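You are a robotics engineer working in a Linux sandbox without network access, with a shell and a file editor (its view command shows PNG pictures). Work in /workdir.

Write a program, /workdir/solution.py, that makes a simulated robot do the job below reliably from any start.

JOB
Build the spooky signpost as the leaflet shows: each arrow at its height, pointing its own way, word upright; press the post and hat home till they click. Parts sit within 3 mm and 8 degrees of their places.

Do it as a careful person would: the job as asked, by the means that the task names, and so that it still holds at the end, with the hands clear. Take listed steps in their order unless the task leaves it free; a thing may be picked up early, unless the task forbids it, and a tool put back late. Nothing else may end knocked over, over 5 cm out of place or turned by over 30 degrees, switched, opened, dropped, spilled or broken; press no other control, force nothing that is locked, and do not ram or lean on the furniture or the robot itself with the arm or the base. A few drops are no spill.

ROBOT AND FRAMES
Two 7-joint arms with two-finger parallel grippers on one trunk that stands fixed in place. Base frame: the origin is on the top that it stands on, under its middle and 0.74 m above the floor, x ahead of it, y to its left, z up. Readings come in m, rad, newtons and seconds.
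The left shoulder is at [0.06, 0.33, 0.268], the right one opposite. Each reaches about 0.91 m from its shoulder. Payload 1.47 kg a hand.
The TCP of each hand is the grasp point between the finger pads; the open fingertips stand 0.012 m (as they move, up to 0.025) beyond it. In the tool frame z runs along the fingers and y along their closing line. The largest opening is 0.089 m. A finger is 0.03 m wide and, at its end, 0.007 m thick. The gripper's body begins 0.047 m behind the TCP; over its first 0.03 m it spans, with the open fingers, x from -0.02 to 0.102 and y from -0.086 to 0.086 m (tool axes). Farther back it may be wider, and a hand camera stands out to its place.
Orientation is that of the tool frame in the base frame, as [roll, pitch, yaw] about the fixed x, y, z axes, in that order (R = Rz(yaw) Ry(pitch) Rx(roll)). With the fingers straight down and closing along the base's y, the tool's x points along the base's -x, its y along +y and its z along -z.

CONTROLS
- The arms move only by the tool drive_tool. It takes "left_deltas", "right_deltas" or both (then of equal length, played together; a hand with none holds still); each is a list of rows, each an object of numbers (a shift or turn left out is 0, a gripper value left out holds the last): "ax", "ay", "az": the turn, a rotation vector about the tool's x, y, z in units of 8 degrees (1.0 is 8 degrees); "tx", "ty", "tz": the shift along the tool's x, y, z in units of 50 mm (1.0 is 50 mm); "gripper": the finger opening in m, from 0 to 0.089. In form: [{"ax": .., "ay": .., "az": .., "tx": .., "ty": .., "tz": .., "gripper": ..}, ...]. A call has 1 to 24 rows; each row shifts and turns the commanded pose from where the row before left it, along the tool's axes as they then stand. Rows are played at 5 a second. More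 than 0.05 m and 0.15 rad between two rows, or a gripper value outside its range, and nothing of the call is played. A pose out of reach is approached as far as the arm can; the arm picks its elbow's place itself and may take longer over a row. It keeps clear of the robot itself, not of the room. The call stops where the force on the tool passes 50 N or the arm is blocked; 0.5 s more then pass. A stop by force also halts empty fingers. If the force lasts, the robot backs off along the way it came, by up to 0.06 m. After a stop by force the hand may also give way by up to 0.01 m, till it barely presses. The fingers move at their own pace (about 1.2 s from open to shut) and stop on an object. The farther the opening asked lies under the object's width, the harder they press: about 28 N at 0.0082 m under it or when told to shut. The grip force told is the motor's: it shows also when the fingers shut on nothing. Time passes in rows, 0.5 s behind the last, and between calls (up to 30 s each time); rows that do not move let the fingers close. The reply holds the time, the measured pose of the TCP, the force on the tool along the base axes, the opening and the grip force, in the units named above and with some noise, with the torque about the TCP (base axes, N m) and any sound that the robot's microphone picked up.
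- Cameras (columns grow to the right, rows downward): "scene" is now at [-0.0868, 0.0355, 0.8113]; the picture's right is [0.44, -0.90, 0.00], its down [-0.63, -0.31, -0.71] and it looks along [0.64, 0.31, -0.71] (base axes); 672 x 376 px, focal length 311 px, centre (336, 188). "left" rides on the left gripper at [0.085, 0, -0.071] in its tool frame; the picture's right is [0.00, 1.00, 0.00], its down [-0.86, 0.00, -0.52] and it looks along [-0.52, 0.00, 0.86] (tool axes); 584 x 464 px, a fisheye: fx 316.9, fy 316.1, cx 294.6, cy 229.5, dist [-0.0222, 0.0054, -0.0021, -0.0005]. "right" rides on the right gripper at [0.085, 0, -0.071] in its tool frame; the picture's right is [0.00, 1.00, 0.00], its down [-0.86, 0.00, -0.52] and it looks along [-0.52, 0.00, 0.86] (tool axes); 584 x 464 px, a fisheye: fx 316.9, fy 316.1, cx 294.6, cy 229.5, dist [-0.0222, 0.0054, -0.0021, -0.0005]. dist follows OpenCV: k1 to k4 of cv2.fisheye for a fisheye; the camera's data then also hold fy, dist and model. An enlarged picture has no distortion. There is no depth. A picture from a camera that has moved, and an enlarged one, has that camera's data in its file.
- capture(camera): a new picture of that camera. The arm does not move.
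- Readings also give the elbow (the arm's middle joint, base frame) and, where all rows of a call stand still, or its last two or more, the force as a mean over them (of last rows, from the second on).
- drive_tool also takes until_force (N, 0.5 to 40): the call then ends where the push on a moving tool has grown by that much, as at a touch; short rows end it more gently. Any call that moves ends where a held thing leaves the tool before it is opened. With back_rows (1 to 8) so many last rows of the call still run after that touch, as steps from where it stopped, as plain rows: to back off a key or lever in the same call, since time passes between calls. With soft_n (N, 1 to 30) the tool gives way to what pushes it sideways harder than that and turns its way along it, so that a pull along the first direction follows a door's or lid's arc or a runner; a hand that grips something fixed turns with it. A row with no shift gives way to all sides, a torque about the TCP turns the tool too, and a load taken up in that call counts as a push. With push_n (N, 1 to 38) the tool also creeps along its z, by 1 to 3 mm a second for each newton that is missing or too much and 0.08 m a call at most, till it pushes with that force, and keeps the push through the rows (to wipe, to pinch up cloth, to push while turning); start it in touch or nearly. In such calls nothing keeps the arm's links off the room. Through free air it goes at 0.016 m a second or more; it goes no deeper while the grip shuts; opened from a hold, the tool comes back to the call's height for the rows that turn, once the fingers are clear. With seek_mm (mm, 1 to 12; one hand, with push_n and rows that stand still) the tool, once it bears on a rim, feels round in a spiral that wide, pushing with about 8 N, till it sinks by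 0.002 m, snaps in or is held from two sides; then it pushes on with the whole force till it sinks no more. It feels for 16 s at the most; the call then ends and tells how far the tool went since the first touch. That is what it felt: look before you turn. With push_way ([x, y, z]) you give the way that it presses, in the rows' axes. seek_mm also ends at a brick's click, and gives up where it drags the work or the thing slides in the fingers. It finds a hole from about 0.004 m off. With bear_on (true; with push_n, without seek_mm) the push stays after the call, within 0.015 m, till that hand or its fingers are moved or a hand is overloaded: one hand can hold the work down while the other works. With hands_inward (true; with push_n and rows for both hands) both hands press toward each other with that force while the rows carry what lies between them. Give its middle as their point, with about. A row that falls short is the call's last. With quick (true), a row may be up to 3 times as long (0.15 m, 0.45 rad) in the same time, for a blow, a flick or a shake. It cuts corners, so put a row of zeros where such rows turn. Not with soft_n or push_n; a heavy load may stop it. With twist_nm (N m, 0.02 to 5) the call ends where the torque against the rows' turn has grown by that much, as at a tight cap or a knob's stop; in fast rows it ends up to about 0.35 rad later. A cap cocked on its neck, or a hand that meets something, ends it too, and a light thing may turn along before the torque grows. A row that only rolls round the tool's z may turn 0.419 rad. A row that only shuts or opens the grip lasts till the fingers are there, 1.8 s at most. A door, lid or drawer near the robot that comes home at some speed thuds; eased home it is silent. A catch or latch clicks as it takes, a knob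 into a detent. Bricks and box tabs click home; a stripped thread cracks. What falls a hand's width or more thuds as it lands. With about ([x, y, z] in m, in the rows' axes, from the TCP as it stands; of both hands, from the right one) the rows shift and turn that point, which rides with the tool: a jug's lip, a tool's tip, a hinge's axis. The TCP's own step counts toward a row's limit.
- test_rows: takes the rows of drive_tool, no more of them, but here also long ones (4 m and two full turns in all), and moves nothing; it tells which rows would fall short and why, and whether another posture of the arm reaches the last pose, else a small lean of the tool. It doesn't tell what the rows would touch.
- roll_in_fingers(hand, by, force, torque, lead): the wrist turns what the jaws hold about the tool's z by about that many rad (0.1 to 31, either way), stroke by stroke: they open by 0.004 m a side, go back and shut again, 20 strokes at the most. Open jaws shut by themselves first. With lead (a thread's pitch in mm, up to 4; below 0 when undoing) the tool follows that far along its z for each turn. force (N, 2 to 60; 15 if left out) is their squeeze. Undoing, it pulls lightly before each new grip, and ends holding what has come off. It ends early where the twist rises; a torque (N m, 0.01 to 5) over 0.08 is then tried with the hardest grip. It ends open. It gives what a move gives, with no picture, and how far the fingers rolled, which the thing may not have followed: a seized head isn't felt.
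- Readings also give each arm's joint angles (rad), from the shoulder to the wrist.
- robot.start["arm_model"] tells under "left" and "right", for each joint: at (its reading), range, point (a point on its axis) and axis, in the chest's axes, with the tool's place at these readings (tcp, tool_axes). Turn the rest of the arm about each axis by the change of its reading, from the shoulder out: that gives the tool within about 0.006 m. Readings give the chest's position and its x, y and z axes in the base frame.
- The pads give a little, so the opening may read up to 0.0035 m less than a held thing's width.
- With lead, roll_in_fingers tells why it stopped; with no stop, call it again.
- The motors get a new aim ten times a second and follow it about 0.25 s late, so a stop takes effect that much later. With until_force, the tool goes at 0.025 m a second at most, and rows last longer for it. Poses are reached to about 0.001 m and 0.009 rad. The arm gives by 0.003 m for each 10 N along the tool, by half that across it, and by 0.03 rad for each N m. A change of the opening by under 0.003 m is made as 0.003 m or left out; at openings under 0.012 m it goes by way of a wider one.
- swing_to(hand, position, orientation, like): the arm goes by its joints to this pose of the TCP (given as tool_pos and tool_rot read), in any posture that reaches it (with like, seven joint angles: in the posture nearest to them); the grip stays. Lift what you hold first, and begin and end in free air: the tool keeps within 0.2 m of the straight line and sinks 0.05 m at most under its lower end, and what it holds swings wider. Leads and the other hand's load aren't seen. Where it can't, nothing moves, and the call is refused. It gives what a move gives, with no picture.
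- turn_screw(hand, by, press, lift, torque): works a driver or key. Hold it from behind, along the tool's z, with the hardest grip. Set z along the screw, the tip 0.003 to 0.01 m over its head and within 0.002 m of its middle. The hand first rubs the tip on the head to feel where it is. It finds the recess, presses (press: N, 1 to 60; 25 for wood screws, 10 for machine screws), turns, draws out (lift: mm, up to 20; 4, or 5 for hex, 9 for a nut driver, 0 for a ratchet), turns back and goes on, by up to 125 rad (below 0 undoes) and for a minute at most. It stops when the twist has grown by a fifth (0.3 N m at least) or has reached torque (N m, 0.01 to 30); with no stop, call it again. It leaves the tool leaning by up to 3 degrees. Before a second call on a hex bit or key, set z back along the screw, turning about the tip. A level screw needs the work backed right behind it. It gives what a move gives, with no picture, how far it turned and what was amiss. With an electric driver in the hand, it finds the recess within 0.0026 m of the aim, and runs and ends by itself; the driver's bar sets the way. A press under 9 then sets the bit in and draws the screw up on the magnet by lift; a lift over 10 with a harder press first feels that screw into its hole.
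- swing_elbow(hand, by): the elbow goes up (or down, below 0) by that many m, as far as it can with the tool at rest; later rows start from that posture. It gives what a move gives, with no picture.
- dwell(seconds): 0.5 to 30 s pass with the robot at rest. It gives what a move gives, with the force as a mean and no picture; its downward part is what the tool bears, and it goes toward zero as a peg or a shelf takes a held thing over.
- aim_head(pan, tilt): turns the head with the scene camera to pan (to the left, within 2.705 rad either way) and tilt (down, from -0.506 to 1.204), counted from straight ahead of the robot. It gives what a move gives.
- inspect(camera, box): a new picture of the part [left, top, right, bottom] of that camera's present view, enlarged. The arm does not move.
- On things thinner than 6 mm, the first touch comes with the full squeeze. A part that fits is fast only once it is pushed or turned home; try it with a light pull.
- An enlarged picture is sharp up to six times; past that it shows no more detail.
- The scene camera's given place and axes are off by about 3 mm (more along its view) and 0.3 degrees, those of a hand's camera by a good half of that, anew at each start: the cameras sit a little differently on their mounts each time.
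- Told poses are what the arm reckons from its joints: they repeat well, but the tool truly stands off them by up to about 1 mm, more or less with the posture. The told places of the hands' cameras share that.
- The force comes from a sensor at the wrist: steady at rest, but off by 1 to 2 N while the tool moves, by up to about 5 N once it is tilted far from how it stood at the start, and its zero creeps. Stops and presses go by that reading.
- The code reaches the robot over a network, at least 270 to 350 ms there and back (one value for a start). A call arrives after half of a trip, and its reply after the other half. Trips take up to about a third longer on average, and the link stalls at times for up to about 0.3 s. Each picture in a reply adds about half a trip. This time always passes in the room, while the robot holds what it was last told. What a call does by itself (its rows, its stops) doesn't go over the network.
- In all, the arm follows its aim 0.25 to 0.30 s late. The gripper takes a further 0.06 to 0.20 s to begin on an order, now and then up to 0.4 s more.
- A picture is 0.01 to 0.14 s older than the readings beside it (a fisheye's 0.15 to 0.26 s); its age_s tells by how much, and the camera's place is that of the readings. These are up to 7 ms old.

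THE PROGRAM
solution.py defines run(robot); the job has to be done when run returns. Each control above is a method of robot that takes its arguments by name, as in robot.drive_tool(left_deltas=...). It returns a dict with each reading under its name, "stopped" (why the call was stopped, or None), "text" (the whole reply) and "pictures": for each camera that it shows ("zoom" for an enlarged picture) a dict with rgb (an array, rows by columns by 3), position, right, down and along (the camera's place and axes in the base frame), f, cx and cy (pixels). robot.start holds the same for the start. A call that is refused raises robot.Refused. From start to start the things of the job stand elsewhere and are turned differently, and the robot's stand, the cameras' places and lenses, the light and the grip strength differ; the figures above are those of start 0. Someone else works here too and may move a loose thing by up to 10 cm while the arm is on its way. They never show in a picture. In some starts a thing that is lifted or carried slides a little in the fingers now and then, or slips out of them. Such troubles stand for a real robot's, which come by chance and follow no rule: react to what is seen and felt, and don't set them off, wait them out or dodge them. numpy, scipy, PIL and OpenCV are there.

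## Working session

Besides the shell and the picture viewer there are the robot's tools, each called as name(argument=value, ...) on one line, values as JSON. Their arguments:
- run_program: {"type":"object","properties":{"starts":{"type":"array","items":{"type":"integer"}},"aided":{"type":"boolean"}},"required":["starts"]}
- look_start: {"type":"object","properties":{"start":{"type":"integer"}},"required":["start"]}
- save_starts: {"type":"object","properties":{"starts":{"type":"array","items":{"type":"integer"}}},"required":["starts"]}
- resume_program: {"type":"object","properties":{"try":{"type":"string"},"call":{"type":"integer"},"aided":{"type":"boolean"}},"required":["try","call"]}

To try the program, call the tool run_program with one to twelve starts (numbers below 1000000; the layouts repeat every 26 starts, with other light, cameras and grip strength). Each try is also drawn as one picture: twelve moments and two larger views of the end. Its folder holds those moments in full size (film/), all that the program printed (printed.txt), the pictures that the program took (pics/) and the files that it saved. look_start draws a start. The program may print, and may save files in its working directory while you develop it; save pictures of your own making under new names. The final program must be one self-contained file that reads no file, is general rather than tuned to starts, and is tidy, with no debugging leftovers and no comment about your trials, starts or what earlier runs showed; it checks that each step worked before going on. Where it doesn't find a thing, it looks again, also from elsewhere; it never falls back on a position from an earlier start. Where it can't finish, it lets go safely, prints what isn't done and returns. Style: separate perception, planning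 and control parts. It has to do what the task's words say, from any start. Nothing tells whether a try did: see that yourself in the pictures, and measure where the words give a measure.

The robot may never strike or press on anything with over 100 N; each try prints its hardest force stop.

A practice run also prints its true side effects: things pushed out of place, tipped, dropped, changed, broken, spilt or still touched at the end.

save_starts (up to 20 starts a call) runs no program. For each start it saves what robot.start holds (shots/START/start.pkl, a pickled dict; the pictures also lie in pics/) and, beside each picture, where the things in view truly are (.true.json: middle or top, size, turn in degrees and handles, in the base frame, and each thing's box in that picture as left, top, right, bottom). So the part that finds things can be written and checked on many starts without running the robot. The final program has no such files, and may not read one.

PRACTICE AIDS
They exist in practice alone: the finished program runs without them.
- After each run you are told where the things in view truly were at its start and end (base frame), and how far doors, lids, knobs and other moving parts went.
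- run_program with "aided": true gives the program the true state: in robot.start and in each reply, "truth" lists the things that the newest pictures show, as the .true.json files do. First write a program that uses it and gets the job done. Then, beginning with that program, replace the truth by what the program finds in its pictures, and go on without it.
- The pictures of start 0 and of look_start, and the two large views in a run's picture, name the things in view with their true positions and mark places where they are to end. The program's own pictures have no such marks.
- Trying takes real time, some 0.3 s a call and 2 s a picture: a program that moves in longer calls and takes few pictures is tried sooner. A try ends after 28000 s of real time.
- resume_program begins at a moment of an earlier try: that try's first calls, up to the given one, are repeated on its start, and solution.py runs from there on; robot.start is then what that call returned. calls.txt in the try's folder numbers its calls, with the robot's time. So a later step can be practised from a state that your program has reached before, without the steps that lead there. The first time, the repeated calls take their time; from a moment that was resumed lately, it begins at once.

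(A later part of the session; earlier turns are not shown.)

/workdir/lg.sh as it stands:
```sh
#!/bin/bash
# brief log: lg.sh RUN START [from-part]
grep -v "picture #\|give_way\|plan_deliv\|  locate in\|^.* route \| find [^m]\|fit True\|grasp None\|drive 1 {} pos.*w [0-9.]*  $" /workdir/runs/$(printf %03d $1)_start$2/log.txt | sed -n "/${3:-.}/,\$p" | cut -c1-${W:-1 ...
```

```bash
cd /workdir && W=165 ./lg.sh 28 109 "===== orange" | grep -v "drive\|note_board" | head -70
```

```text
 949.6 c561 ===== orange arrow
 956.8 c565 locate_loose 0.95 [529.9 145.5   6.2] ypr[38.6  0.3 -0.5] ERR[-0.7  0.8  0.1] tilt 0.6/0.0 (0.2s)
 956.8 c565 word_lead 0.28 (0.0s)
 956.8 c565 choose_pick w24 open 40 tilt 1 cost 0.4 inpart [ 0.   0.  26.3] ypr[  0.   0. 180.] (0.1s)
 963.2 c569 look_again [529.8 145.7   6.5] ypr[38.7  0.2 -0.5] ERR[-0.7  1.   0.4] tilt 0.6/0.0 (0.4s)
 963.2 c569 choose_pick w24 open 40 tilt 1 cost 0.4 inpart [ 0.   0.  26.3] ypr[  0.   0. 180.] (0.1s)
 978.5 c578 grasp True (1.2s)
 981.6 c581 locate_held 0.83 change [ 1.2  0.3 -0.2] ypr[ 0.4 -1.5  0.5] ERR[-0.3  1.1  0.7] tilt 1.0/0.0 (0.3s)
 991.4 c585 locate_held 0.79 change [ 0.1 -0.1  0.1] ypr[-0.  0.  0.] ERR[0.  1.1 0.6] tilt 1.4/2.0 (0.3s)
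 991.4 c586 look_at_mouth True post ERR[ 2.3  2.3 -1.7] tilt 1.1/0.0 (0.2s)
1022.6 c608 locate_held 0.80 change [-0.  -0.1  0.1] ypr[ 0.  0. -0.] ERR[-0.8  1.5  0.5] tilt 1.4/2.0 (0.3s)
1022.6 c608 lower True at [-2.3 -1.2  5.5] slide 5 (0.4s)
1035.3 c617 look_at_seat [-1.   0.1  2.7] ypr[-0.2  1.5 -0.7]ERR[-0.4  1.1  0.7] tilt 2.6/2.0 (0.6s)
1035.3 c617 check False (0.6s)
1039.7 c619 locate_loose 0.93 [534.7 422.  133.1] ypr[44.   2.3 -1.1] ERR[-0.8  1.   0.7] tilt 2.6/2.0 (0.2s)
1039.7 c619 word_lead 0.31 (0.0s)
1039.7 c619 choose_pick w24 open 40 tilt 3 cost 0.4 inpart [ 0.   0.  26.3] ypr[  0.   0. 180.] (1.3s)
1046.7 c622 look_again [535.  421.9 132.7] ypr[44.4  1.9 -1.1] ERR[-0.7  1.   0.6] tilt 2.2/2.0 (0.4s)
1046.7 c622 choose_pick w24 open 40 tilt 2 cost 0.4 inpart [ 0.   0.  26.3] ypr[  0.   0. 180.] (0.8s)
1058.7 c628 grasp True (3.0s)
1062.8 c631 locate_held 0.73 change [ 0.3  0.  -0.2] ypr[ 0.  -0.3  0. ] ERR[-0.1  1.  -0.2] tilt 2.4/2.0 (0.3s)
1066.3 c634 locate_held 0.77 change [ 0.1  0.  -0. ] ypr[ 0.1 -0.1  0.2] ERR[-0.1  0.4  0.6] tilt 1.2/1.0 (0.3s)
1066.3 c635 look_at_mouth True post ERR[ 0.9 -0.3 -1.7] tilt 1.1/0.0 (0.2s)
1096.2 c656 locate_held 0.81 change [ 1.7 -0.  -0.7] ypr[-0. -5. -0.] ERR[0.2 1.  2.8] tilt 4.4/1.0 (0.3s)
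1096.2 c656 lower True at [-0.9 -0.1  3.9] slide 5 (0.4s)
1106.8 c663 look_at_seat [-0.9  0.1  2.8] ypr[0.2 1.5 0.3]ERR[0.5 1.5 0.8] tilt 2.2/2.0 (0.6s)
1106.8 c663 check False (0.6s)
1111.2 c665 locate_loose 0.92 [534.5 422.1 133.1] ypr[44.3  2.2  0.1] ERR[0.1 1.  0.8] tilt 2.2/2.0 (4.1s)
1111.2 c665 word_lead 0.31 (0.0s)
1111.2 c665 choose_pick w24 open 40 tilt 2 cost 0.4 inpart [ 0.   0.  26.3] ypr[  0.   0. 180.] (1.4s)
1122.4 c668 look_again [534.5 422.1 133.1] ypr[44.2  2.3  0.1] ERR[0.1 1.  0.8] tilt 2.3/2.0 (0.4s)
1122.4 c668 choose_pick w24 open 40 tilt 2 cost 0.4 inpart [ 0.   0.  26.3] ypr[  0.   0. 180.] (0.8s)
1139.4 c678 grasp True (7.1s)
1143.4 c681 locate_held 0.80 change [ 0.7  0.2 -0.4] ypr[-0.  -1.5 -0.1] ERR[0.2 1.  1.1] tilt 0.7/2.0 (0.3s)
1146.9 c684 locate_held 0.78 change [ 0.  -0.1 -0. ] ypr[ 0.1 -0.  -0.1] ERR[0.2 0.8 1.5] tilt 1.4/2.0 (0.3s)
1146.9 c685 look_at_mouth True post ERR[-0.7 -1.8 -1.7] tilt 1.1/0.0 (0.2s)
1175.7 c705 locate_held 0.81 change [ 1.3  0.1 -0.8] ypr[-0.1 -4.  -0. ] ERR[0.6 1.  2.8] tilt 3.6/2.0 (0.3s)
1175.7 c705 lower True at [-0.8  1.6  3.5] slide 5 (0.4s)
1186.2 c712 look_at_seat [-0.6 -0.1  2.9] ypr[ 0.1  1.2 -0.1]ERR[-0.5  1.7  1.1] tilt 2.1/2.0 (0.6s)
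1186.2 c712 check False (0.6s)
1190.6 c714 locate_loose 0.89 [533.6 422.4 133.3] ypr[44.2  2.2 -0.6] ERR[-0.9  1.4  1. ] tilt 2.3/2.0 (3.5s)
1190.6 c714 word_lead 0.31 (0.0s)
1190.6 c714 choose_pick w24 open 40 tilt 2 cost 0.4 inpart [ 0.   0.  26.3] ypr[  0.   0. 180.] (1.1s)
1200.7 c717 look_again [534.  422.2 132.7] ypr[44.6  1.7 -0.5] ERR[-0.7  1.2  0.7] tilt 1.8/2.0 (0.3s)
1200.7 c717 choose_pick w24 open 40 tilt 2 cost 0.0 inpart [ 0.   0.  22.6] ypr[  0.   0. 180.] (0.7s)
1215.1 c725 grasp True (6.1s)
1219.4 c728 locate_held 0.78 change [0.4 0.1 0. ] ypr[-0.  -1.2  0.6] ERR[-0.3  0.5  1.5] tilt 0.6/2.0 (0.3s)
1222.8 c731 locate_held 0.71 change [-0. -0. -0.] ypr[-0.   0.1  0.1] ERR[-0.6  0.8  1.6] tilt 1.3/2.0 (0.3s)
1222.8 c732 look_at_mouth True post ERR[ 0.  -0.9 -1.7] tilt 1.1/0.0 (0.2s)
1252.2 c753 locate_held 0.84 change [0.1 0.1 0. ] ypr[ 0.  -0.3 -0.2] ERR[-0.3  1.7  1.5] tilt 1.2/2.0 (0.3s)
1252.2 c753 lower True at [-0.5  1.2 10.6] slide 10 (0.4s)
1261.4 c759 look_at_seat [-0.6 -0.2  2.7] ypr[ 0.2  1.5 -0.5]ERR[0.2 1.5 0.8] tilt 2.5/2.0 (0.6s)
1261.4 c759 check False (0.6s)
1265.8 c761 locate_loose 0.91 [533.4 422.  133.2] ypr[44.5  2.4 -0.9] ERR[-0.2  1.2  0.7] tilt 2.6/2.0 (3.6s)
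1265.8 c761 word_lead 0.31 (0.0s)
1265.8 c761 choose_pick w24 open 40 tilt 3 cost 0.4 inpart [ 0.   0.  26.3] ypr[  0.   0. 180.] (1.1s)
1276.0 c764 look_again [533.8 421.8 132.4] ypr[44.8  1.8 -0.8] ERR[0.  1.  0.3] tilt 2.0/2.0 (0.3s)
1276.0 c764 choose_pick w24 open 40 tilt 2 cost 0.0 inpart [ 0.   0.  22.6] ypr[  0.   0. 180.] (0.7s)
1288.0 c770 grasp True (6.1s)
1292.1 c773 locate_held 0.75 change [0.5 0.1 1.2] ypr[-0.1 -0.8  0.8] ERR[0.  1.2 1.2] tilt 1.0/2.0 (0.3s)
1295.6 c776 locate_held 0.80 change [0. 0. 0.] ypr[0.1 0.  0.1] ERR[-0.1  1.   1.3] tilt 1.2/2.0 (0.3s)
1295.6 c777 look_at_mouth True post ERR[ 1.4  0.4 -1.7] tilt 1.1/0.0 (0.2s)
1322.0 c795 locate_held 0.88 change [ 0.1 -0.1  0.2] ypr[ 0.  -0.6 -0.5] ERR[0.1 1.1 1.3] tilt 1.5/2.0 (0.3s)
1322.0 c795 lower True at [-1.4  0.1 10.2] slide 10 (0.4s)
1331.2 c801 look_at_seat [-1.   0.1  2.8] ypr[ 0.1  1.5 -0. ]ERR[0.4 1.1 0.8] tilt 2.3/2.0 (0.6s)
1331.2 c801 check False (0.6s)
1335.6 c803 locate_loose 0.91 [530.4 422.  133.4] ypr[44.3  2.7 -0.5] ERR[-0.1  1.1  0.8] tilt 2.7/2.0 (3.6s)
1335.6 c803 word_lead 0.31 (0.0s)
1335.6 c803 choose_pick w24 open 40 tilt 3 cost 0.4 inpart [ 0.   0.  26.3] ypr[  0.   0. 180.] (1.2s)
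1346.0 c806 look_again [530.8 421.7 132.6] ypr[44.8  2.  -0.4] ERR[0.1 0.9 0.4] tilt 2.1/2.0 (0.3s)
```

```bash
cd /workdir && ls && wc -l src/*.py && cat src/10_head.py src/20_kit.py src/30_camera.py
```

```text
bak
build.sh
cam.py
cfg.py
col.py
dev_collect.py
dev_drop.py
dev_elbow.py
dev_log.py
dev_settle.py
dims.py
ed.py
exp.py
fk.py
lg.sh
lib0.py
loose.pkl
meas.py
mont.py
off.py
pics
runs
shots
sol.py
solution.py
src
start0
summ.py
summ.txt
t_arm.py
t_board.py
t_cal.py
t_col.py
t_col2.py
t_cost.py
t_f.py
t_lean.py
t_p2.py
t_plan.py
t_post.py
t_prof.py
t_push.py
t_rec.py
t_route.py
t_survey.py
t_tmp.py
t_w.py
t_w2.py
t_w3.py
t_wall.py
t_wall2.py
t_way.py
v
   203 src/10_head.py
   272 src/20_kit.py
   233 src/30_camera.py
   333 src/40_survey.py
   263 src/50_space.py
   294 src/60_grips.py
   200 src/70_control.py
   396 src/80_job.py
  2194 total
"""Builds the spooky signpost with the left arm.

Parts of this file:
  geometry     poses and shapes
  the kit      the parts' dimensions and the leaflet's steps
  perception   finds parts in the hand camera's pictures and fits their shapes to the edges
  planning     reach, clearances, grips and paths
  control      moves, guarded moves and the gripper
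  the job      fetches, fits and checks one part after the other

Poses are 4 x 4 matrices in the base frame and lengths are metres, but shapes are written in millimetres.
"""
import contextlib
import functools
import itertools
import math
import re
from dataclasses import dataclass, field

import cv2
import numpy as np
from scipy.sparse.csgraph import dijkstra
from scipy.spatial import cKDTree
from scipy.spatial.transform import Rotation

MM = 0.001
DEG = math.pi / 180
X, Y, Z = np.eye(3)


# ======================================================================================== geometry

def pose(position=(0, 0, 0), turn=(0, 0, 0)):
    """The pose with this position and this rotation vector."""
    result = np.eye(4)
    result[:3, :3] = Rotation.from_rotvec(turn).as_matrix()
    result[:3, 3] = position
    return result


def frame(position, x_axis, z_axis):
    """The pose with this z axis and with its x axis as near as may be to the given one."""
    z_axis = unit(z_axis)
    y_axis = unit(np.cross(z_axis, x_axis))
    result = np.eye(4)
    result[:3] = np.column_stack([np.cross(y_axis, z_axis), y_axis, z_axis, position])
    return result


def unit(vectors):
    vectors = np.asarray(vectors, float)
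    return vectors / (np.linalg.norm(vectors, axis=-1, keepdims=True) + 1e-12)


def inverse(a):
    result = np.eye(4)
    result[:3, :3] = a[:3, :3].T
    result[:3, 3] = -a[:3, :3].T @ a[:3, 3]
    return result


def apply(a, points):
    return np.asarray(points) @ a[:3, :3].T + a[:3, 3]


def shifted(a, shift):
    result = a.copy()
    result[:3, 3] += shift
    return result


def turned(a, turn, pivot):
    """The pose turned by a rotation vector about a point, both given in the outer frame."""
    return pose(pivot, turn) @ shifted(a, -np.asarray(pivot))


def level(a, height):
    """The pose set upright at a height."""
    return frame((*a[:2, 3], height), a[:3, 0], Z)


def turn_between(a, b):
    """The rotation vector, in the axes of a, that leads from a to b."""
    return Rotation.from_matrix(a[:3, :3].T @ b[:3, :3]).as_rotvec()


def halfway(a, b):
    return shifted(a @ pose(turn=turn_between(a, b) / 2), (b - a)[:3, 3] / 2)


def swing(a, b):
    """The shortest rotation vector that takes direction a to direction b."""
    return unit(np.cross(a, b)) * angle(a, b)


def angle(a, b):
    return math.acos(np.clip(unit(a) @ unit(b), -1, 1))


def distance(a, b):
    return float(np.linalg.norm(a[:3, 3] - b[:3, 3]))


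def dot(a, b):
    return np.sum(a * b, -1)


def wrap(turn):
    return (turn + math.pi) % (2 * math.pi) - math.pi


def thinned(points, step):
    """One of the points from each cell of a grid."""
    return points[np.unique(np.round(points / step) @ (1e8, 1e4, 1), return_index=True)[1]]


def boxy(*sections, at=(0, 0)):
    """A skin through rectangles, each given as (half length, half width, height)."""
    corners = ((1, 1), (-1, 1), (-1, -1), (1, -1))
    return np.array([[(at[0] + i * a, at[1] + j * b, z) for i, j in corners] for a, b, z in sections], float)


def square(*profile, at=(0, 0)):
    """A skin through squares, each given as (half side, height)."""
    return boxy(*[(half, half, z) for half, z in profile], at=at)


def rounded(*profile, at=(0, 0), sides=32, grooves=0.0):
    """A skin through circles, each given as (radius, height), with eight grooves so deep a share of the radius."""
    turns = np.arange(sides) * 2 * math.pi / sides
    circle = np.column_stack([np.cos(turns), np.sin(turns)]) * (1 - grooves * (1 - np.abs(np.sin(4 * turns))))[:, None]
    return np.array([np.column_stack([at + radius * circle, np.full(sides, z)]) for radius, z in profile])


def plate(corners, half_thickness):
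    """The skin of an upright plate with these (x, z) corners, listed clockwise."""
    corners = np.array(corners, float)
    middle = np.tile(corners.mean(0), (len(corners), 1))
    layers = ((middle, -1), (corners, -1), (corners, 1), (middle, 1))
    return np.array([[(x, side * half_thickness, z) for x, z in layer] for layer, side in layers])


class Shape:
    """A solid made of skins, with points along its edges (for vision) and on its faces (for clearances).

    A skin runs from the bottom outward, upward and inward; where it ends as it began, it is a ring.
    rough tells by how much the real thing may differ from the skins.
    """

    def __init__(self, *skins, edge_step=0.8, face_step=2.5, rough=0.3, round_=False):
        self.rough, self.round = rough * MM, round_
        quads, normals, rows = [], [], []
        for skin in skins:
            ahead = np.roll(skin, -1, 1)
            quad = np.stack([skin[:-1], ahead[:-1], ahead[1:], skin[1:]], 2)
            normal = unit(np.cross(quad[:, :, 2] - quad[:, :, 0], quad[:, :, 3] - quad[:, :, 1]))
            quads.append(quad.reshape(-1, 4, 3))
            normals.append(normal.reshape(-1, 3))
            joined = [(other.min((0, 1)) - 0.1, other.max((0, 1)) + 0.1) for other in skins if other is not skin]
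            rows += [row for row in self._edges(skin, normal, edge_step)
                     if not any(np.all((low < row[0] / MM) & (row[0] / MM < high)) for low, high in joined)]
        self.quads, self.normals = np.concatenate(quads) * MM, np.concatenate(normals)
        self.edge_points, self.edge_ways, self.left_normals, self.right_normals = np.array(rows).transpose(1, 0, 2)
        self.creased = np.sum(self.left_normals * self.right_normals, 1) < math.cos(50 * DEG)
        self.cloud = self._cover(face_step * MM)
        self.low, self.high = self.cloud.min(0), self.cloud.max(0)
        self.middle = (self.low + self.high) / 2
        self.long = np.max(self.high - self.low) > 0.08

    @staticmethod
    def _edges(skin, normal, step):
        """Rows of (point, direction, the normals of the two faces) along a skin's edges."""
        for i, j in np.ndindex(normal.shape[:2]):
            edges = [(skin[i + 1, j], normal[i, j - 1])]
            if i > 0 or np.allclose(skin[0], skin[-1]):
                edges.append((skin[i, (j + 1) % skin.shape[1]], normal[i - 1, j]))
            for end, beside in edges:
                if normal[i, j] @ beside < 0.9999:
                    way = end - skin[i, j]
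                    count = max(1, round(np.linalg.norm(way) / step))
                    for k in range(count):
                        yield (skin[i, j] + way * (k + 0.5) / count) * MM, unit(way), normal[i, j], beside

    def _cover(self, step):
        points = []
        for a, b, c, d in self.quads:
            across = np.linspace(0, 1, 2 + int(max(np.linalg.norm(b - a), np.linalg.norm(c - d)) / step))
            along = np.linspace(0, 1, 2 + int(np.linalg.norm(d - a) / step))
            s, t = (grid.reshape(-1, 1) for grid in np.meshgrid(across, along))
            points.append((a + (b - a) * s) * (1 - t) + (d + (c - d) * s) * t)
        return thinned(np.concatenate(points), step / 2)


class Group(Shape):
    """Several (shape, pose) things as one shape in the base frame; middle is the point that matters most."""

    def __init__(self, things, middle):
        self.rough, self.round, self.middle = 0.6 * MM, False, middle
        for name in ('quads', 'edge_points', 'cloud'):
            setattr(self, name, np.concatenate([apply(place, getattr(shape, name)) for shape, place in things]))
        for name in ('normals', 'edge_ways', 'left_normals', 'right_normals'):
            setattr(self, name, np.concatenate([getattr(shape, name) @ place[:3, :3].T for shape, place in things]))
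        self.creased = np.concatenate([shape.creased for shape, _ in things])


# ========================================================================================= the kit

# The room's frame lies on the table under the left shoulder, with x along the table and y toward the wall.
SHOULDER = np.array([0.06, 0.33, 0.268])
ROOM, WALL = pose(SHOULDER * (1, 1, 0), Z * 45 * DEG), 0.255
TABLE = Shape(boxy((0, 0, -1), (1000, 400, -1), (1000, 400, 0), (0, 0, 0), at=(0, WALL / MM - 400)),
              edge_step=1000, face_step=1000)

# The board's frame lies on the table under the base's place on the mat, with y toward the leaflet.
MAT_TOP, BASE_TOP = 6 * MM, 28 * MM
MAT_LOW, MAT_HIGH = np.array([-230, -200]) * MM, np.array([230, 320]) * MM
HOLDER = pose(np.array([-120, 75, 6]) * MM)
LEAFLET_SLOPE = (7, 271), (124, 263)
FITTINGS = (np.concatenate([boxy((0, 0, 7), (210, 1.5, 7), at=(0, 124)), boxy((210, 1.5, 271), (0, 0, 271), at=(0, 263))]),
            square((12.5, 6), (12.5, 22), (6.4, 22), (6.4, 6), at=(-120, 75)))

BOARD_FITTINGS = Shape(*FITTINGS, edge_step=50, face_step=6)
BOARD = Shape(boxy((0, 0, 0), (230, 260, 0), (230, 260, 6), (0, 0, 6), at=(0, 60)), *FITTINGS,
              edge_step=4, face_step=50, rough=2)
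PEG_SKIN = rounded((3, 21.8), (3, 28.1), (2, 28.8), (0, 28.8), at=(38, -24), sides=16)
PEG = Shape(PEG_SKIN)
BASE = Shape(boxy((0, 0, 0), (66, 49, 0), (66, 49, 21.8), (6.3, 6.3, 21.8), (6.3, 6.3, 8), (0, 0, 8)), PEG_SKIN, face_step=5)
POST = Shape(square((0, 0), (6, 0), (6, 50), (11, 50), (11, 57.7), (6, 57.7), (6, 173), (3.5, 178), (0, 178)))
ARROW = Shape(square((6.4, 0), (11.85, 0), (11.85, 20), (6.4, 20), (6.4, 0)),
              plate([(11.85, 0), (11.85, 20), (67.8, 20), (79.7, 10.2), (79.7, 9.8), (67.8, 0)], 2.4))
RING = Shape(rounded((9.55, 0), (12.9, 0), (13.5, 0.45), (13.5, 9.55), (12.9, 10), (9.55, 10), (8.95, 9.55),
                     (8.95, 0.45), (9.55, 0)), round_=True)
HAT = Shape(rounded((0, 12), (8.75, 12), (8.75, 0), (23, 0), (23, 1.35), (12.95, 1.35), (12.95, 12.8), (1, 52), (0, 52)),
            rough=0.4, round_=True)
PUMPKIN = Shape(rounded((0, 8), (3.4, 8), (3.4, 0), (10.2, 0), (12.4, 2.5), (13.65, 6), (13.9, 10), (12.95, 14),
                        (10.7, 17.5), (6.1, 20.1), (2.6, 19.7), (2, 22.5), (2.1, 24.7), (0, 24.7),
                        sides=48, grooves=0.055), rough=0.6)


@dataclass
class Pinch:
    """Where a part can be gripped, in millimetres: the middle and half sizes of what the pads touch.

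    The fingers close along the axis and may come from directions that are turned about it by the pitches.
    """
    middle: tuple
    half_size: tuple
    axis: np.ndarray
    width: float
    cost: float = 0.0
    pitches: tuple = tuple(range(0, 360, 10))


@dataclass(eq=False)
class Kind:
    """How a part is handled.

    symmetry    how many turns about its axis leave it the same
    rests       the turns in which it can lie on a level top, upright first
    layovers    (turn, cost) in which it may be put down to be taken anew; a small tilt rights itself
    """
    shape: Shape
    symmetry: int
    pinches: list
    rests: list
    layovers: list

    @property
    def spins(self):
        return tipped(*np.arange(self.symmetry) * 360 / self.symmetry, axis=Z)

    def turn_apart(self, a, b):
        return np.linalg.norm(turn_between(a, b)) if self.symmetry == 1 else angle(a[:3, 2], b[:3, 2])

    def headings(self, rest):
        """Turns about the vertical that between them cover the looks of a way of resting."""
        return np.arange(0, 360 / self.symmetry if rest[2, 2] > 0.99 else 360, 15) * DEG


def tipped(*degrees, axis=Y):
    return [pose(turn=axis * amount * DEG) for amount in degrees]


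def near_upright(*degrees):
    return [(turn, amount / 8) for amount in (0, *degrees) for turn in tipped(*{amount, -amount})]


def at_worst(turns, cost=30):
    return [(turn, cost) for turn in turns]


ON_A_SIDE = [pose(turn=Y * 7.9 * DEG) @ side for side in tipped(90, -90, axis=X)]

BASES = Kind(BASE, 1, [], tipped(0), [])
POSTS = Kind(POST, 4, [Pinch((0, 0, z), (6, 0, 12), Y, 12, cost) for z, cost in ((160, 0), (125, 1), (85, 2), (25, 4))],
             tipped(0, 92.3, 84.3), at_worst(tipped(90, -90)))
ARROWS = Kind(ARROW, 1,
              [Pinch((0, 0, 10), (11, 0, 9), Y, 23.7), Pinch((0, 0, 10), (11, 11, 0), Z, 20, 1),
               *(Pinch((x, 0, 10), (10, 0, 9), Y, 4.8, cost) for x, cost in ((34, 0.8), (46, 0.9), (58, 1.1))),
               *(Pinch((x, 0, 10), (10, 2, 0), Z, 20, 1.5) for x in (34, 52))],
              [*tipped(0, -90), ON_A_SIDE[0]],
              near_upright() + at_worst(tipped(-90), 6) + at_worst(ON_A_SIDE + tipped(180, axis=X)))
RINGS = Kind(RING, 24, [Pinch((0, 0, 5), (0, 0, 4.5), Y, 27), Pinch((0, 0, 5), (9, 9, 0), Z, 10, 3, (270,))],
             tipped(0, 90), near_upright(20, 40, 60))
HATS = Kind(HAT, 24, [Pinch((0, 0, 8), (0, 0, 4.5), Y, 25.9), Pinch((0, 0, 0.7), (3, 0, 0), Y, 46, 12),
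                      Pinch((-19, 0, 0.7), (3, 4, 0), Z, 1.35, 3, (270,))],
            tipped(0, 113), near_upright(15, 30, 45) + at_worst(tipped(113, -113)))
PUMPKINS = Kind(PUMPKIN, 8, [Pinch((0, 0, 9), (5, 0, 3), Y, 26.7), Pinch((0, 0, 12.3), (2, 2, 0), Z, 24.7, 3, (255, 270, 285))],
                tipped(0, 85, 121, 140, 180),
                near_upright(15, 30, 40) + at_worst(tipped(85, -85), 20) + at_worst(tipped(135, -135)))


@dataclass
class Word:
    """What both faces of an arrow say, its size in millimetres and whether it is darker than the arrow."""
    text: str
    width: float
    height: float
    dark: bool


@dataclass(eq=False)
class Part:
    """A part of the kit.

    seat        where it is to end, in the frame of the base
    entry       how far above its seat it first meets what it goes on or into
    pose        where it was last seen
    taken_from  the poses in which it has been picked up
    misses      how often it has not been where it was looked for since then
    fumbles     how often the hand has reached for it since then
    """
    name: str
    kind: Kind
    colour: str
    seat: np.ndarray
    entry: float
    clicks: bool = False
    word: Word = None
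    pose: np.ndarray = None
    taken_from: list = field(default_factory=list)
    misses: int = 0
    fumbles: int = 0
    done: bool = False

    @property
    def shape(self):
        return self.kind.shape

    @property
    def on_post(self):
< truncated lines 416-486 >
...                               (self.base, BASE.low[:2], BASE.high[:2], BASE_TOP)):
            if place is not None:
                local = apply(inverse(place), points)[..., :2]
                height[np.all((local > low - border) & (local < high + border), -1)] = top
        return height

    def resting(self, shape, turn, spot):
        """The pose of a shape that lies turned like this, with its middle over a spot."""
        place = shifted(turn, np.r_[spot[:2], 0] - apply(turn, shape.middle))
        points = apply(place, shape.cloud)
        ground = self.ground(points, border=-2 * MM)
        if np.mean(ground == BASE_TOP) < 0.05:
            ground = np.minimum(ground, MAT_TOP)
        return shifted(place, Z * np.max(ground - points[:, 2]))

    def leanings(self, shape, place):
        """Poses in which a shape may lean over an edge or on another thing instead of lying like this."""
        middle, slopes = apply(place, shape.middle), (4, 8, 12) if shape is POST else (8, 17, 27, 39)
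        return [self.resting(shape, turned(place, heading[:3, 0] * slope * DEG, middle), middle)
                for heading in tipped(*range(0, 360, 45), axis=Z) for slope in slopes]

    def propped_posts(self, spot):
        """Poses in which the post may lean on the leaflet with its foot near a spot."""
        foot, tilts, poses = apply(inverse(self.board), spot + Z * 4 * MM), np.arange(85) * DEG, []
        for heading in np.arange(10, 171, 4) * DEG:
            ways = np.column_stack([np.outer(np.sin(tilts), (math.cos(heading), math.sin(heading))), np.cos(tilts)])
            tops = (foot + POST.high[2] * ways) / MM
            touching = tops[:, 1] + 5 > np.interp(tops[:, 2], *LEAFLET_SLOPE)
            poses += [self.board @ frame(foot, X, ways[np.argmax(touching)]) @ roll for roll in tipped(0, 30, 60, axis=Z)]
        return poses


def fingertip(opening):
    """How far the fingertips stand beyond the TCP."""
    return -30.3 * MM + math.sqrt((55 * MM) ** 2 - (opening / 2 - 8.5 * MM) ** 2)


WIDE_OPEN = 0.089
BOXES_IN_VIEW = 11


@functools.lru_cache(maxsize=64)
def hand_boxes(opening):
    """The hand as boxes (low corner, high corner) in the tool frame; the camera sees the first BOXES_IN_VIEW."""
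    y, tip = opening / 2 / MM, fingertip(opening) / MM
    finger = [((-16, y, tip - 40), (16, y + 7.5, tip - 2.5)),
              ((-13.5, y, tip - 3), (13.5, y + 7.5, tip)),
              ((-9, y + 7, tip - 45), (9, y + 14, tip - 9)),
              ((-14, y + 2, -52), (14, y + 18, tip - 40)),
              ((-9, y + 14, -82), (9, 56 + 0.72 * y, tip - 46))]
    mirrored = [((x0, -y1, z0), (x1, -y0, z1)) for (x0, y0, z0), (x1, y1, z1) in finger]
    body = [((-25, -53, -85), (30, 53, -48)), ((-33, -52, -148), (37, 52, -85)), ((-56, -17, -123), (-30, 17, -84)),
            ((72, -15, -106), (109, 15, -66)), ((36, -6, -130), (80, 6, -90)), ((-39, -39, -180), (39, 54, -148))]
    return np.array(finger + mirrored + body) * MM


# ====================================================================================== perception

class Picture:
    """A picture with its camera's pose (x right, y down, z along the view), the hand as it stood and what it held."""

    def __init__(self, rgb, camera, lens, tool=None, opening=0.0, load=()):
        self.rgb, self.camera, self.lens, self.tool, self.opening, self.load = rgb, camera, lens, tool, opening, load
        self._slopes, self._fields = None, {}

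    @property
    def eye(self):
        return self.camera[:3, 3]

    def project(self, points):
        local = apply(inverse(self.camera), points)
        flat = local[..., :2] / np.maximum(local[..., 2:], 1e-4)
        if 'dist' in self.lens:
            radius = np.linalg.norm(flat, axis=-1, keepdims=True) + 1e-12
            off_axis = np.arctan(radius)
            flat = flat / radius * off_axis * np.polyval([*self.lens['dist'][::-1], 1], off_axis ** 2)
        return flat * (self.lens['f'], self.lens.get('fy', self.lens['f'])) + (self.lens['cx'], self.lens['cy'])

    def on_level(self, pixel, height):
        """Where the ray through a pixel of an undistorted picture has this height."""
        flat = (np.asarray(pixel, float) - (self.lens['cx'], self.lens['cy'])) / self.lens['f']
        ray = self.camera[:3, :3] @ (*flat, 1)
        return self.eye + ray * (height - self.eye[2]) / ray[2]

    def scale(self, point):
        """Pixels to the metre at a point."""
        return self.lens['f'] / max(apply(inverse(self.camera), point)[2], 0.02)

    def inside(self, pixels, border=3):
        height, width = self.rgb.shape[:2]
        return np.all((pixels >= border) & (pixels < (width - border, height - border)), -1)

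    def slopes(self):
        """Each colour's slope to the right and downward, in units of the picture's grain."""
        if self._slopes is None:
            tone = cv2.GaussianBlur(np.sqrt(self.rgb.astype(np.float32) + 6), (0, 0), 1.1)
            right, down = cv2.Sobel(tone, -1, 1, 0) / 8, cv2.Sobel(tone, -1, 0, 1) / 8
            size = np.sqrt(np.sum(right ** 2 + down ** 2, 2))
            grain = max(np.percentile(size[size > 0], 35), 0.012)
            self._slopes = right / grain, down / grain
        return self._slopes

    def edge_field(self, blur):
        """Strength times cosine and sine of twice the edges' direction, spread over so many pixels."""
        if blur not in self._fields:
            right, down = self.slopes()
            xx, yy, xy = np.sum(right * right, 2), np.sum(down * down, 2), np.sum(right * down, 2)
            weight = 1 / (xx + yy + 36)
            self._fields[blur] = [cv2.GaussianBlur(part * weight, (0, 0), blur) for part in (xx - yy, 2 * xy)]
        return self._fields[blur]


@dataclass
class Fit:
    """A part's pose as fitted, with the share of its edges that the pictures confirm."""
    pose: np.ndarray
    score: float = 0.0


def sample(image, pixels):
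    pixels = np.asarray(pixels, np.float32)
    return cv2.remap(image, pixels[..., 0], pixels[..., 1], cv2.INTER_LINEAR, borderMode=cv2.BORDER_REPLICATE)


def behind_shape(points, eye, shape, place):
    """Which points the shape hides from the eye."""
    back = inverse(place)
    points, eye = apply(back, points), apply(back, eye)
    quads = shape.quads[np.sum(shape.normals * (eye - shape.quads[:, 0]), 1) > 0] - eye
    normals = np.cross(quads[:, 2] - quads[:, 0], quads[:, 3] - quads[:, 1])
    fences = np.cross(quads, np.roll(quads, -1, 1))
    rays = points - eye
    within = np.all((rays @ fences.reshape(-1, 3).T).reshape(len(rays), -1, 4) <= 1e-14, 2)
    share = np.sum(normals * quads[:, 0], 1) / np.minimum(rays @ normals.T, -1e-15)
    return np.any(within & (share < 1 - 0.4 * MM / np.linalg.norm(rays, axis=1, keepdims=True)), 1)


def behind_hand(points, picture):
    """Which points the fingers or the gripper's body hide."""
    if picture.tool is None:
        return np.zeros(len(points), bool)
    back = inverse(picture.tool)
    eye = apply(back, picture.eye)
    rays = (apply(back, points) - eye)[:, None] + 1e-12
    boxes = hand_boxes(picture.opening)[:BOXES_IN_VIEW]
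    first, second = (boxes[:, 0] - 0.6 * MM - eye) / rays, (boxes[:, 1] + 0.6 * MM - eye) / rays
    enter, leave = np.minimum(first, second).max(2), np.maximum(first, second).min(2)
    return np.any((enter < leave) & (enter > 0) & (enter < 1), 1)


def visible(points, picture, things):
    """Which points the picture shows, with the hand and these (shape, pose) things in the way."""
    shown = picture.inside(picture.project(points)) & ~behind_hand(points, picture)
    for shape, place in [*things, *picture.load]:
        if shown.any():
            shown[shown] = ~behind_shape(points[shown], picture.eye, shape, place)
    return shown


def outline(picture, shape, place, others=(), most=260):
    """Points (in the shape's frame) on the edges that the picture should show, their pixels and their normals."""
    toward = apply(inverse(place), picture.eye) - shape.edge_points
    left, right = np.sum(toward * shape.left_normals, 1) > 0, np.sum(toward * shape.right_normals, 1) > 0
    chosen = np.flatnonzero((left != right) | (left & right & shape.creased))
    chosen = chosen[picture.inside(picture.project(apply(place, shape.edge_points[chosen])))]
    if len(chosen) > most:
        chosen = chosen[np.linspace(0, len(chosen) - 1, most).astype(int)]
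    chosen = chosen[visible(apply(place, shape.edge_points[chosen]), picture, [(shape, place), *others])]
    points = shape.edge_points[chosen]
    pixels = picture.project(apply(place, points))
    way = picture.project(apply(place, points + shape.edge_ways[chosen] * MM)) - pixels
    clear = np.linalg.norm(way, axis=1) > 0.3 * MM * picture.scale(apply(place, shape.middle))
    return points[clear], pixels[clear], unit(way[clear, ::-1] * (1, -1))


def find_edges(picture, pixels, normals, span):
    """For each pixel, how far along its normal the likeliest edge lies, and how clear (0 to 1) it is."""
    steps = np.arange(-math.ceil(span) - 1, math.ceil(span) + 1.1, 0.5 if span < 8 else 1.0)
    line = pixels[:, None] + steps[:, None] * normals[:, None]
    sideways = (normals[:, ::-1] * (1, -1))[:, None]
    right, down = (sum(sample(slope, line + k * sideways) for k in (-2, 0, 2)) / 3 for slope in picture.slopes())
    across = np.linalg.norm(right * normals[:, None, :1] + down * normals[:, None, 1:], axis=2)
    along = np.linalg.norm(right * sideways[..., :1] + down * sideways[..., 1:], axis=2)
    before, size, after = across[:, :-2], across[:, 1:-1], across[:, 2:]
    peaks = (size >= before) & (size > after) & (size > 1.5 * along[:, 1:-1])
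    best = np.argmax(peaks * size ** 2 / (size ** 2 + 25) * size ** 0.25 * np.exp(-(steps[1:-1] / span) ** 2), 1)
    before, size, after, peak = (a[np.arange(len(best)), best] for a in (before, size, after, peaks))
    nudge = np.clip((before - after) / np.minimum(2 * (before - 2 * size + after), -1e-9), -0.5, 0.5)
    return steps[1:-1][best] + nudge * (steps[1] - steps[0]), peak * size ** 4 / (size ** 4 + 2.5 ** 4)


def edge_terms(picture, shape, place, others, span):
    """A function of (part's pose, camera's pose) that gives the weighted misfits to the edges found."""
    points, pixels, normals = outline(picture, shape, place, others)
    if len(points) == 0:
        return lambda part, camera: np.zeros(0), np.zeros(0)
    offsets, clearness = find_edges(picture, pixels, normals, span)
    found = pixels + offsets[:, None] * normals

    def misfit(part, camera):
        return np.sum((picture.project(apply(picture.camera @ inverse(camera) @ part, points)) - found) * normals, 1)
    return misfit, clearness


def robust_step(misfit, weights, loose, centre, span):
    """The parameters that best cancel the misfits; outliers count little, and a prior draws them to centre."""
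    count = len(loose)
    base = misfit(np.zeros(count))
    slopes = np.column_stack([(misfit(np.eye(count)[k] * 1e-5) - base) / 1e-5 for k in range(count)])
    prior, step = np.diag(1 / np.square(loose)), np.zeros(count)
    for width in (span, span / 2, span / 3, span / 4):
        left = base + slopes @ step
        width = max(width, 0.6)
        trust = weights / (1 + (left / width) ** 2) ** 2 / (2 * width) ** 2
        step = np.linalg.solve(slopes.T @ (slopes * trust[:, None]) + prior, prior @ centre - slopes.T @ (base * trust))
    return step


def nudged(place, pivot, step):
    return shifted(turned(place, step[3:6], pivot), step[:3])


def agreement(pictures, shape, place, others=()):
    """The share of the shape's edges that the pictures show where they should be."""
    hits = []
    for picture in pictures:
        _, pixels, normals = outline(picture, shape, place, others)
        if len(pixels):
            allowed = max(1.2, shape.rough * picture.scale(apply(place, shape.middle)))
            offsets, clearness = find_edges(picture, pixels, normals, 1.5 * allowed)
            hits += list(clearness * np.exp(-(offsets / allowed) ** 4))
    return float(np.sum(hits) / max(len(hits), 30))


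def refine(pictures, shape, place, loose, others=(), spans=(7, 5, 3.5, 2.2, 1.5, 1.5), anchor=None):
    """Moves a pose till the shape's edges lie on those in the pictures.

    loose tells how far it may stray from the anchor, along and about the base axes. Spans count in the shape's roughness.
    """
    anchor = place if anchor is None else anchor
    for span in spans:
        pivot = apply(place, shape.middle)
        pixels = max(2.0, span * shape.rough * pictures[-1].scale(pivot))
        terms = [edge_terms(picture, shape, place, others, pixels) for picture in pictures]
        centre = np.r_[apply(anchor, shape.middle) - pivot, place[:3, :3] @ turn_between(place, anchor)]

        def misfit(step):
            moved = nudged(place, pivot, step)
            return np.concatenate([term(moved, picture.camera) for (term, _), picture in zip(terms, pictures)])
        step = robust_step(misfit, np.concatenate([weights for _, weights in terms]), loose, centre, pixels)
        if shape.round:
            step[3:] -= (step[3:] @ place[:3, 2]) * place[:3, 2]
        place = nudged(place, pivot, step)
    return Fit(place, agreement(pictures, shape, place, others))


def slide(picture, shape, place, reach, others=()):
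    """Shifts a pose sideways by up to reach, to where its outline matches best."""
    _, pixels, normals = outline(picture, shape, place, others, most=120)
    if len(pixels) < 12:
        return Fit(place, -1.0)
    middle = apply(place, shape.middle)
    scale = picture.scale(middle)
    stride = blur = max(1, round(2.3 * shape.rough * scale), math.ceil(reach * scale / 85))
    steps = np.arange(-int(reach * scale / stride), int(reach * scale / stride) + 1) * stride
    shifts = np.stack(np.meshgrid(steps, steps), -1).reshape(-1, 2)
    cosine, sine = (sample(part, pixels[:, None] + shifts) for part in picture.edge_field(blur))
    match = ((normals[:, 0] ** 2 - normals[:, 1] ** 2) @ cosine + (2 * normals[:, 0] * normals[:, 1]) @ sine)
    best = np.argmax(match)
    moved = picture.on_level(picture.project(middle) + shifts[best], middle[2])
    return Fit(shifted(place, moved - middle), float(match[best] / max(len(pixels), 30)))


def best_fit(fits):
    return max(fits, key=lambda fit: fit.score)


def likeliest(picture, shape, guesses, reach, others, count):
    """So many of the guessed poses as match best when shifted by up to reach."""
    starts = sorted((slide(picture, shape, guess, reach, others) for guess in guesses), key=lambda fit: -fit.score)
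    return [start.pose for start in starts[:count]]


def locate(picture, shape, guesses, reach, loose, others=(), tries=3):
    """The best fit that starts from one of the guessed poses, shifted by up to reach."""
    starts = likeliest(picture, shape, guesses, reach, others, tries)
    return best_fit(refine([picture], shape, start, loose, others) for start in starts)
```

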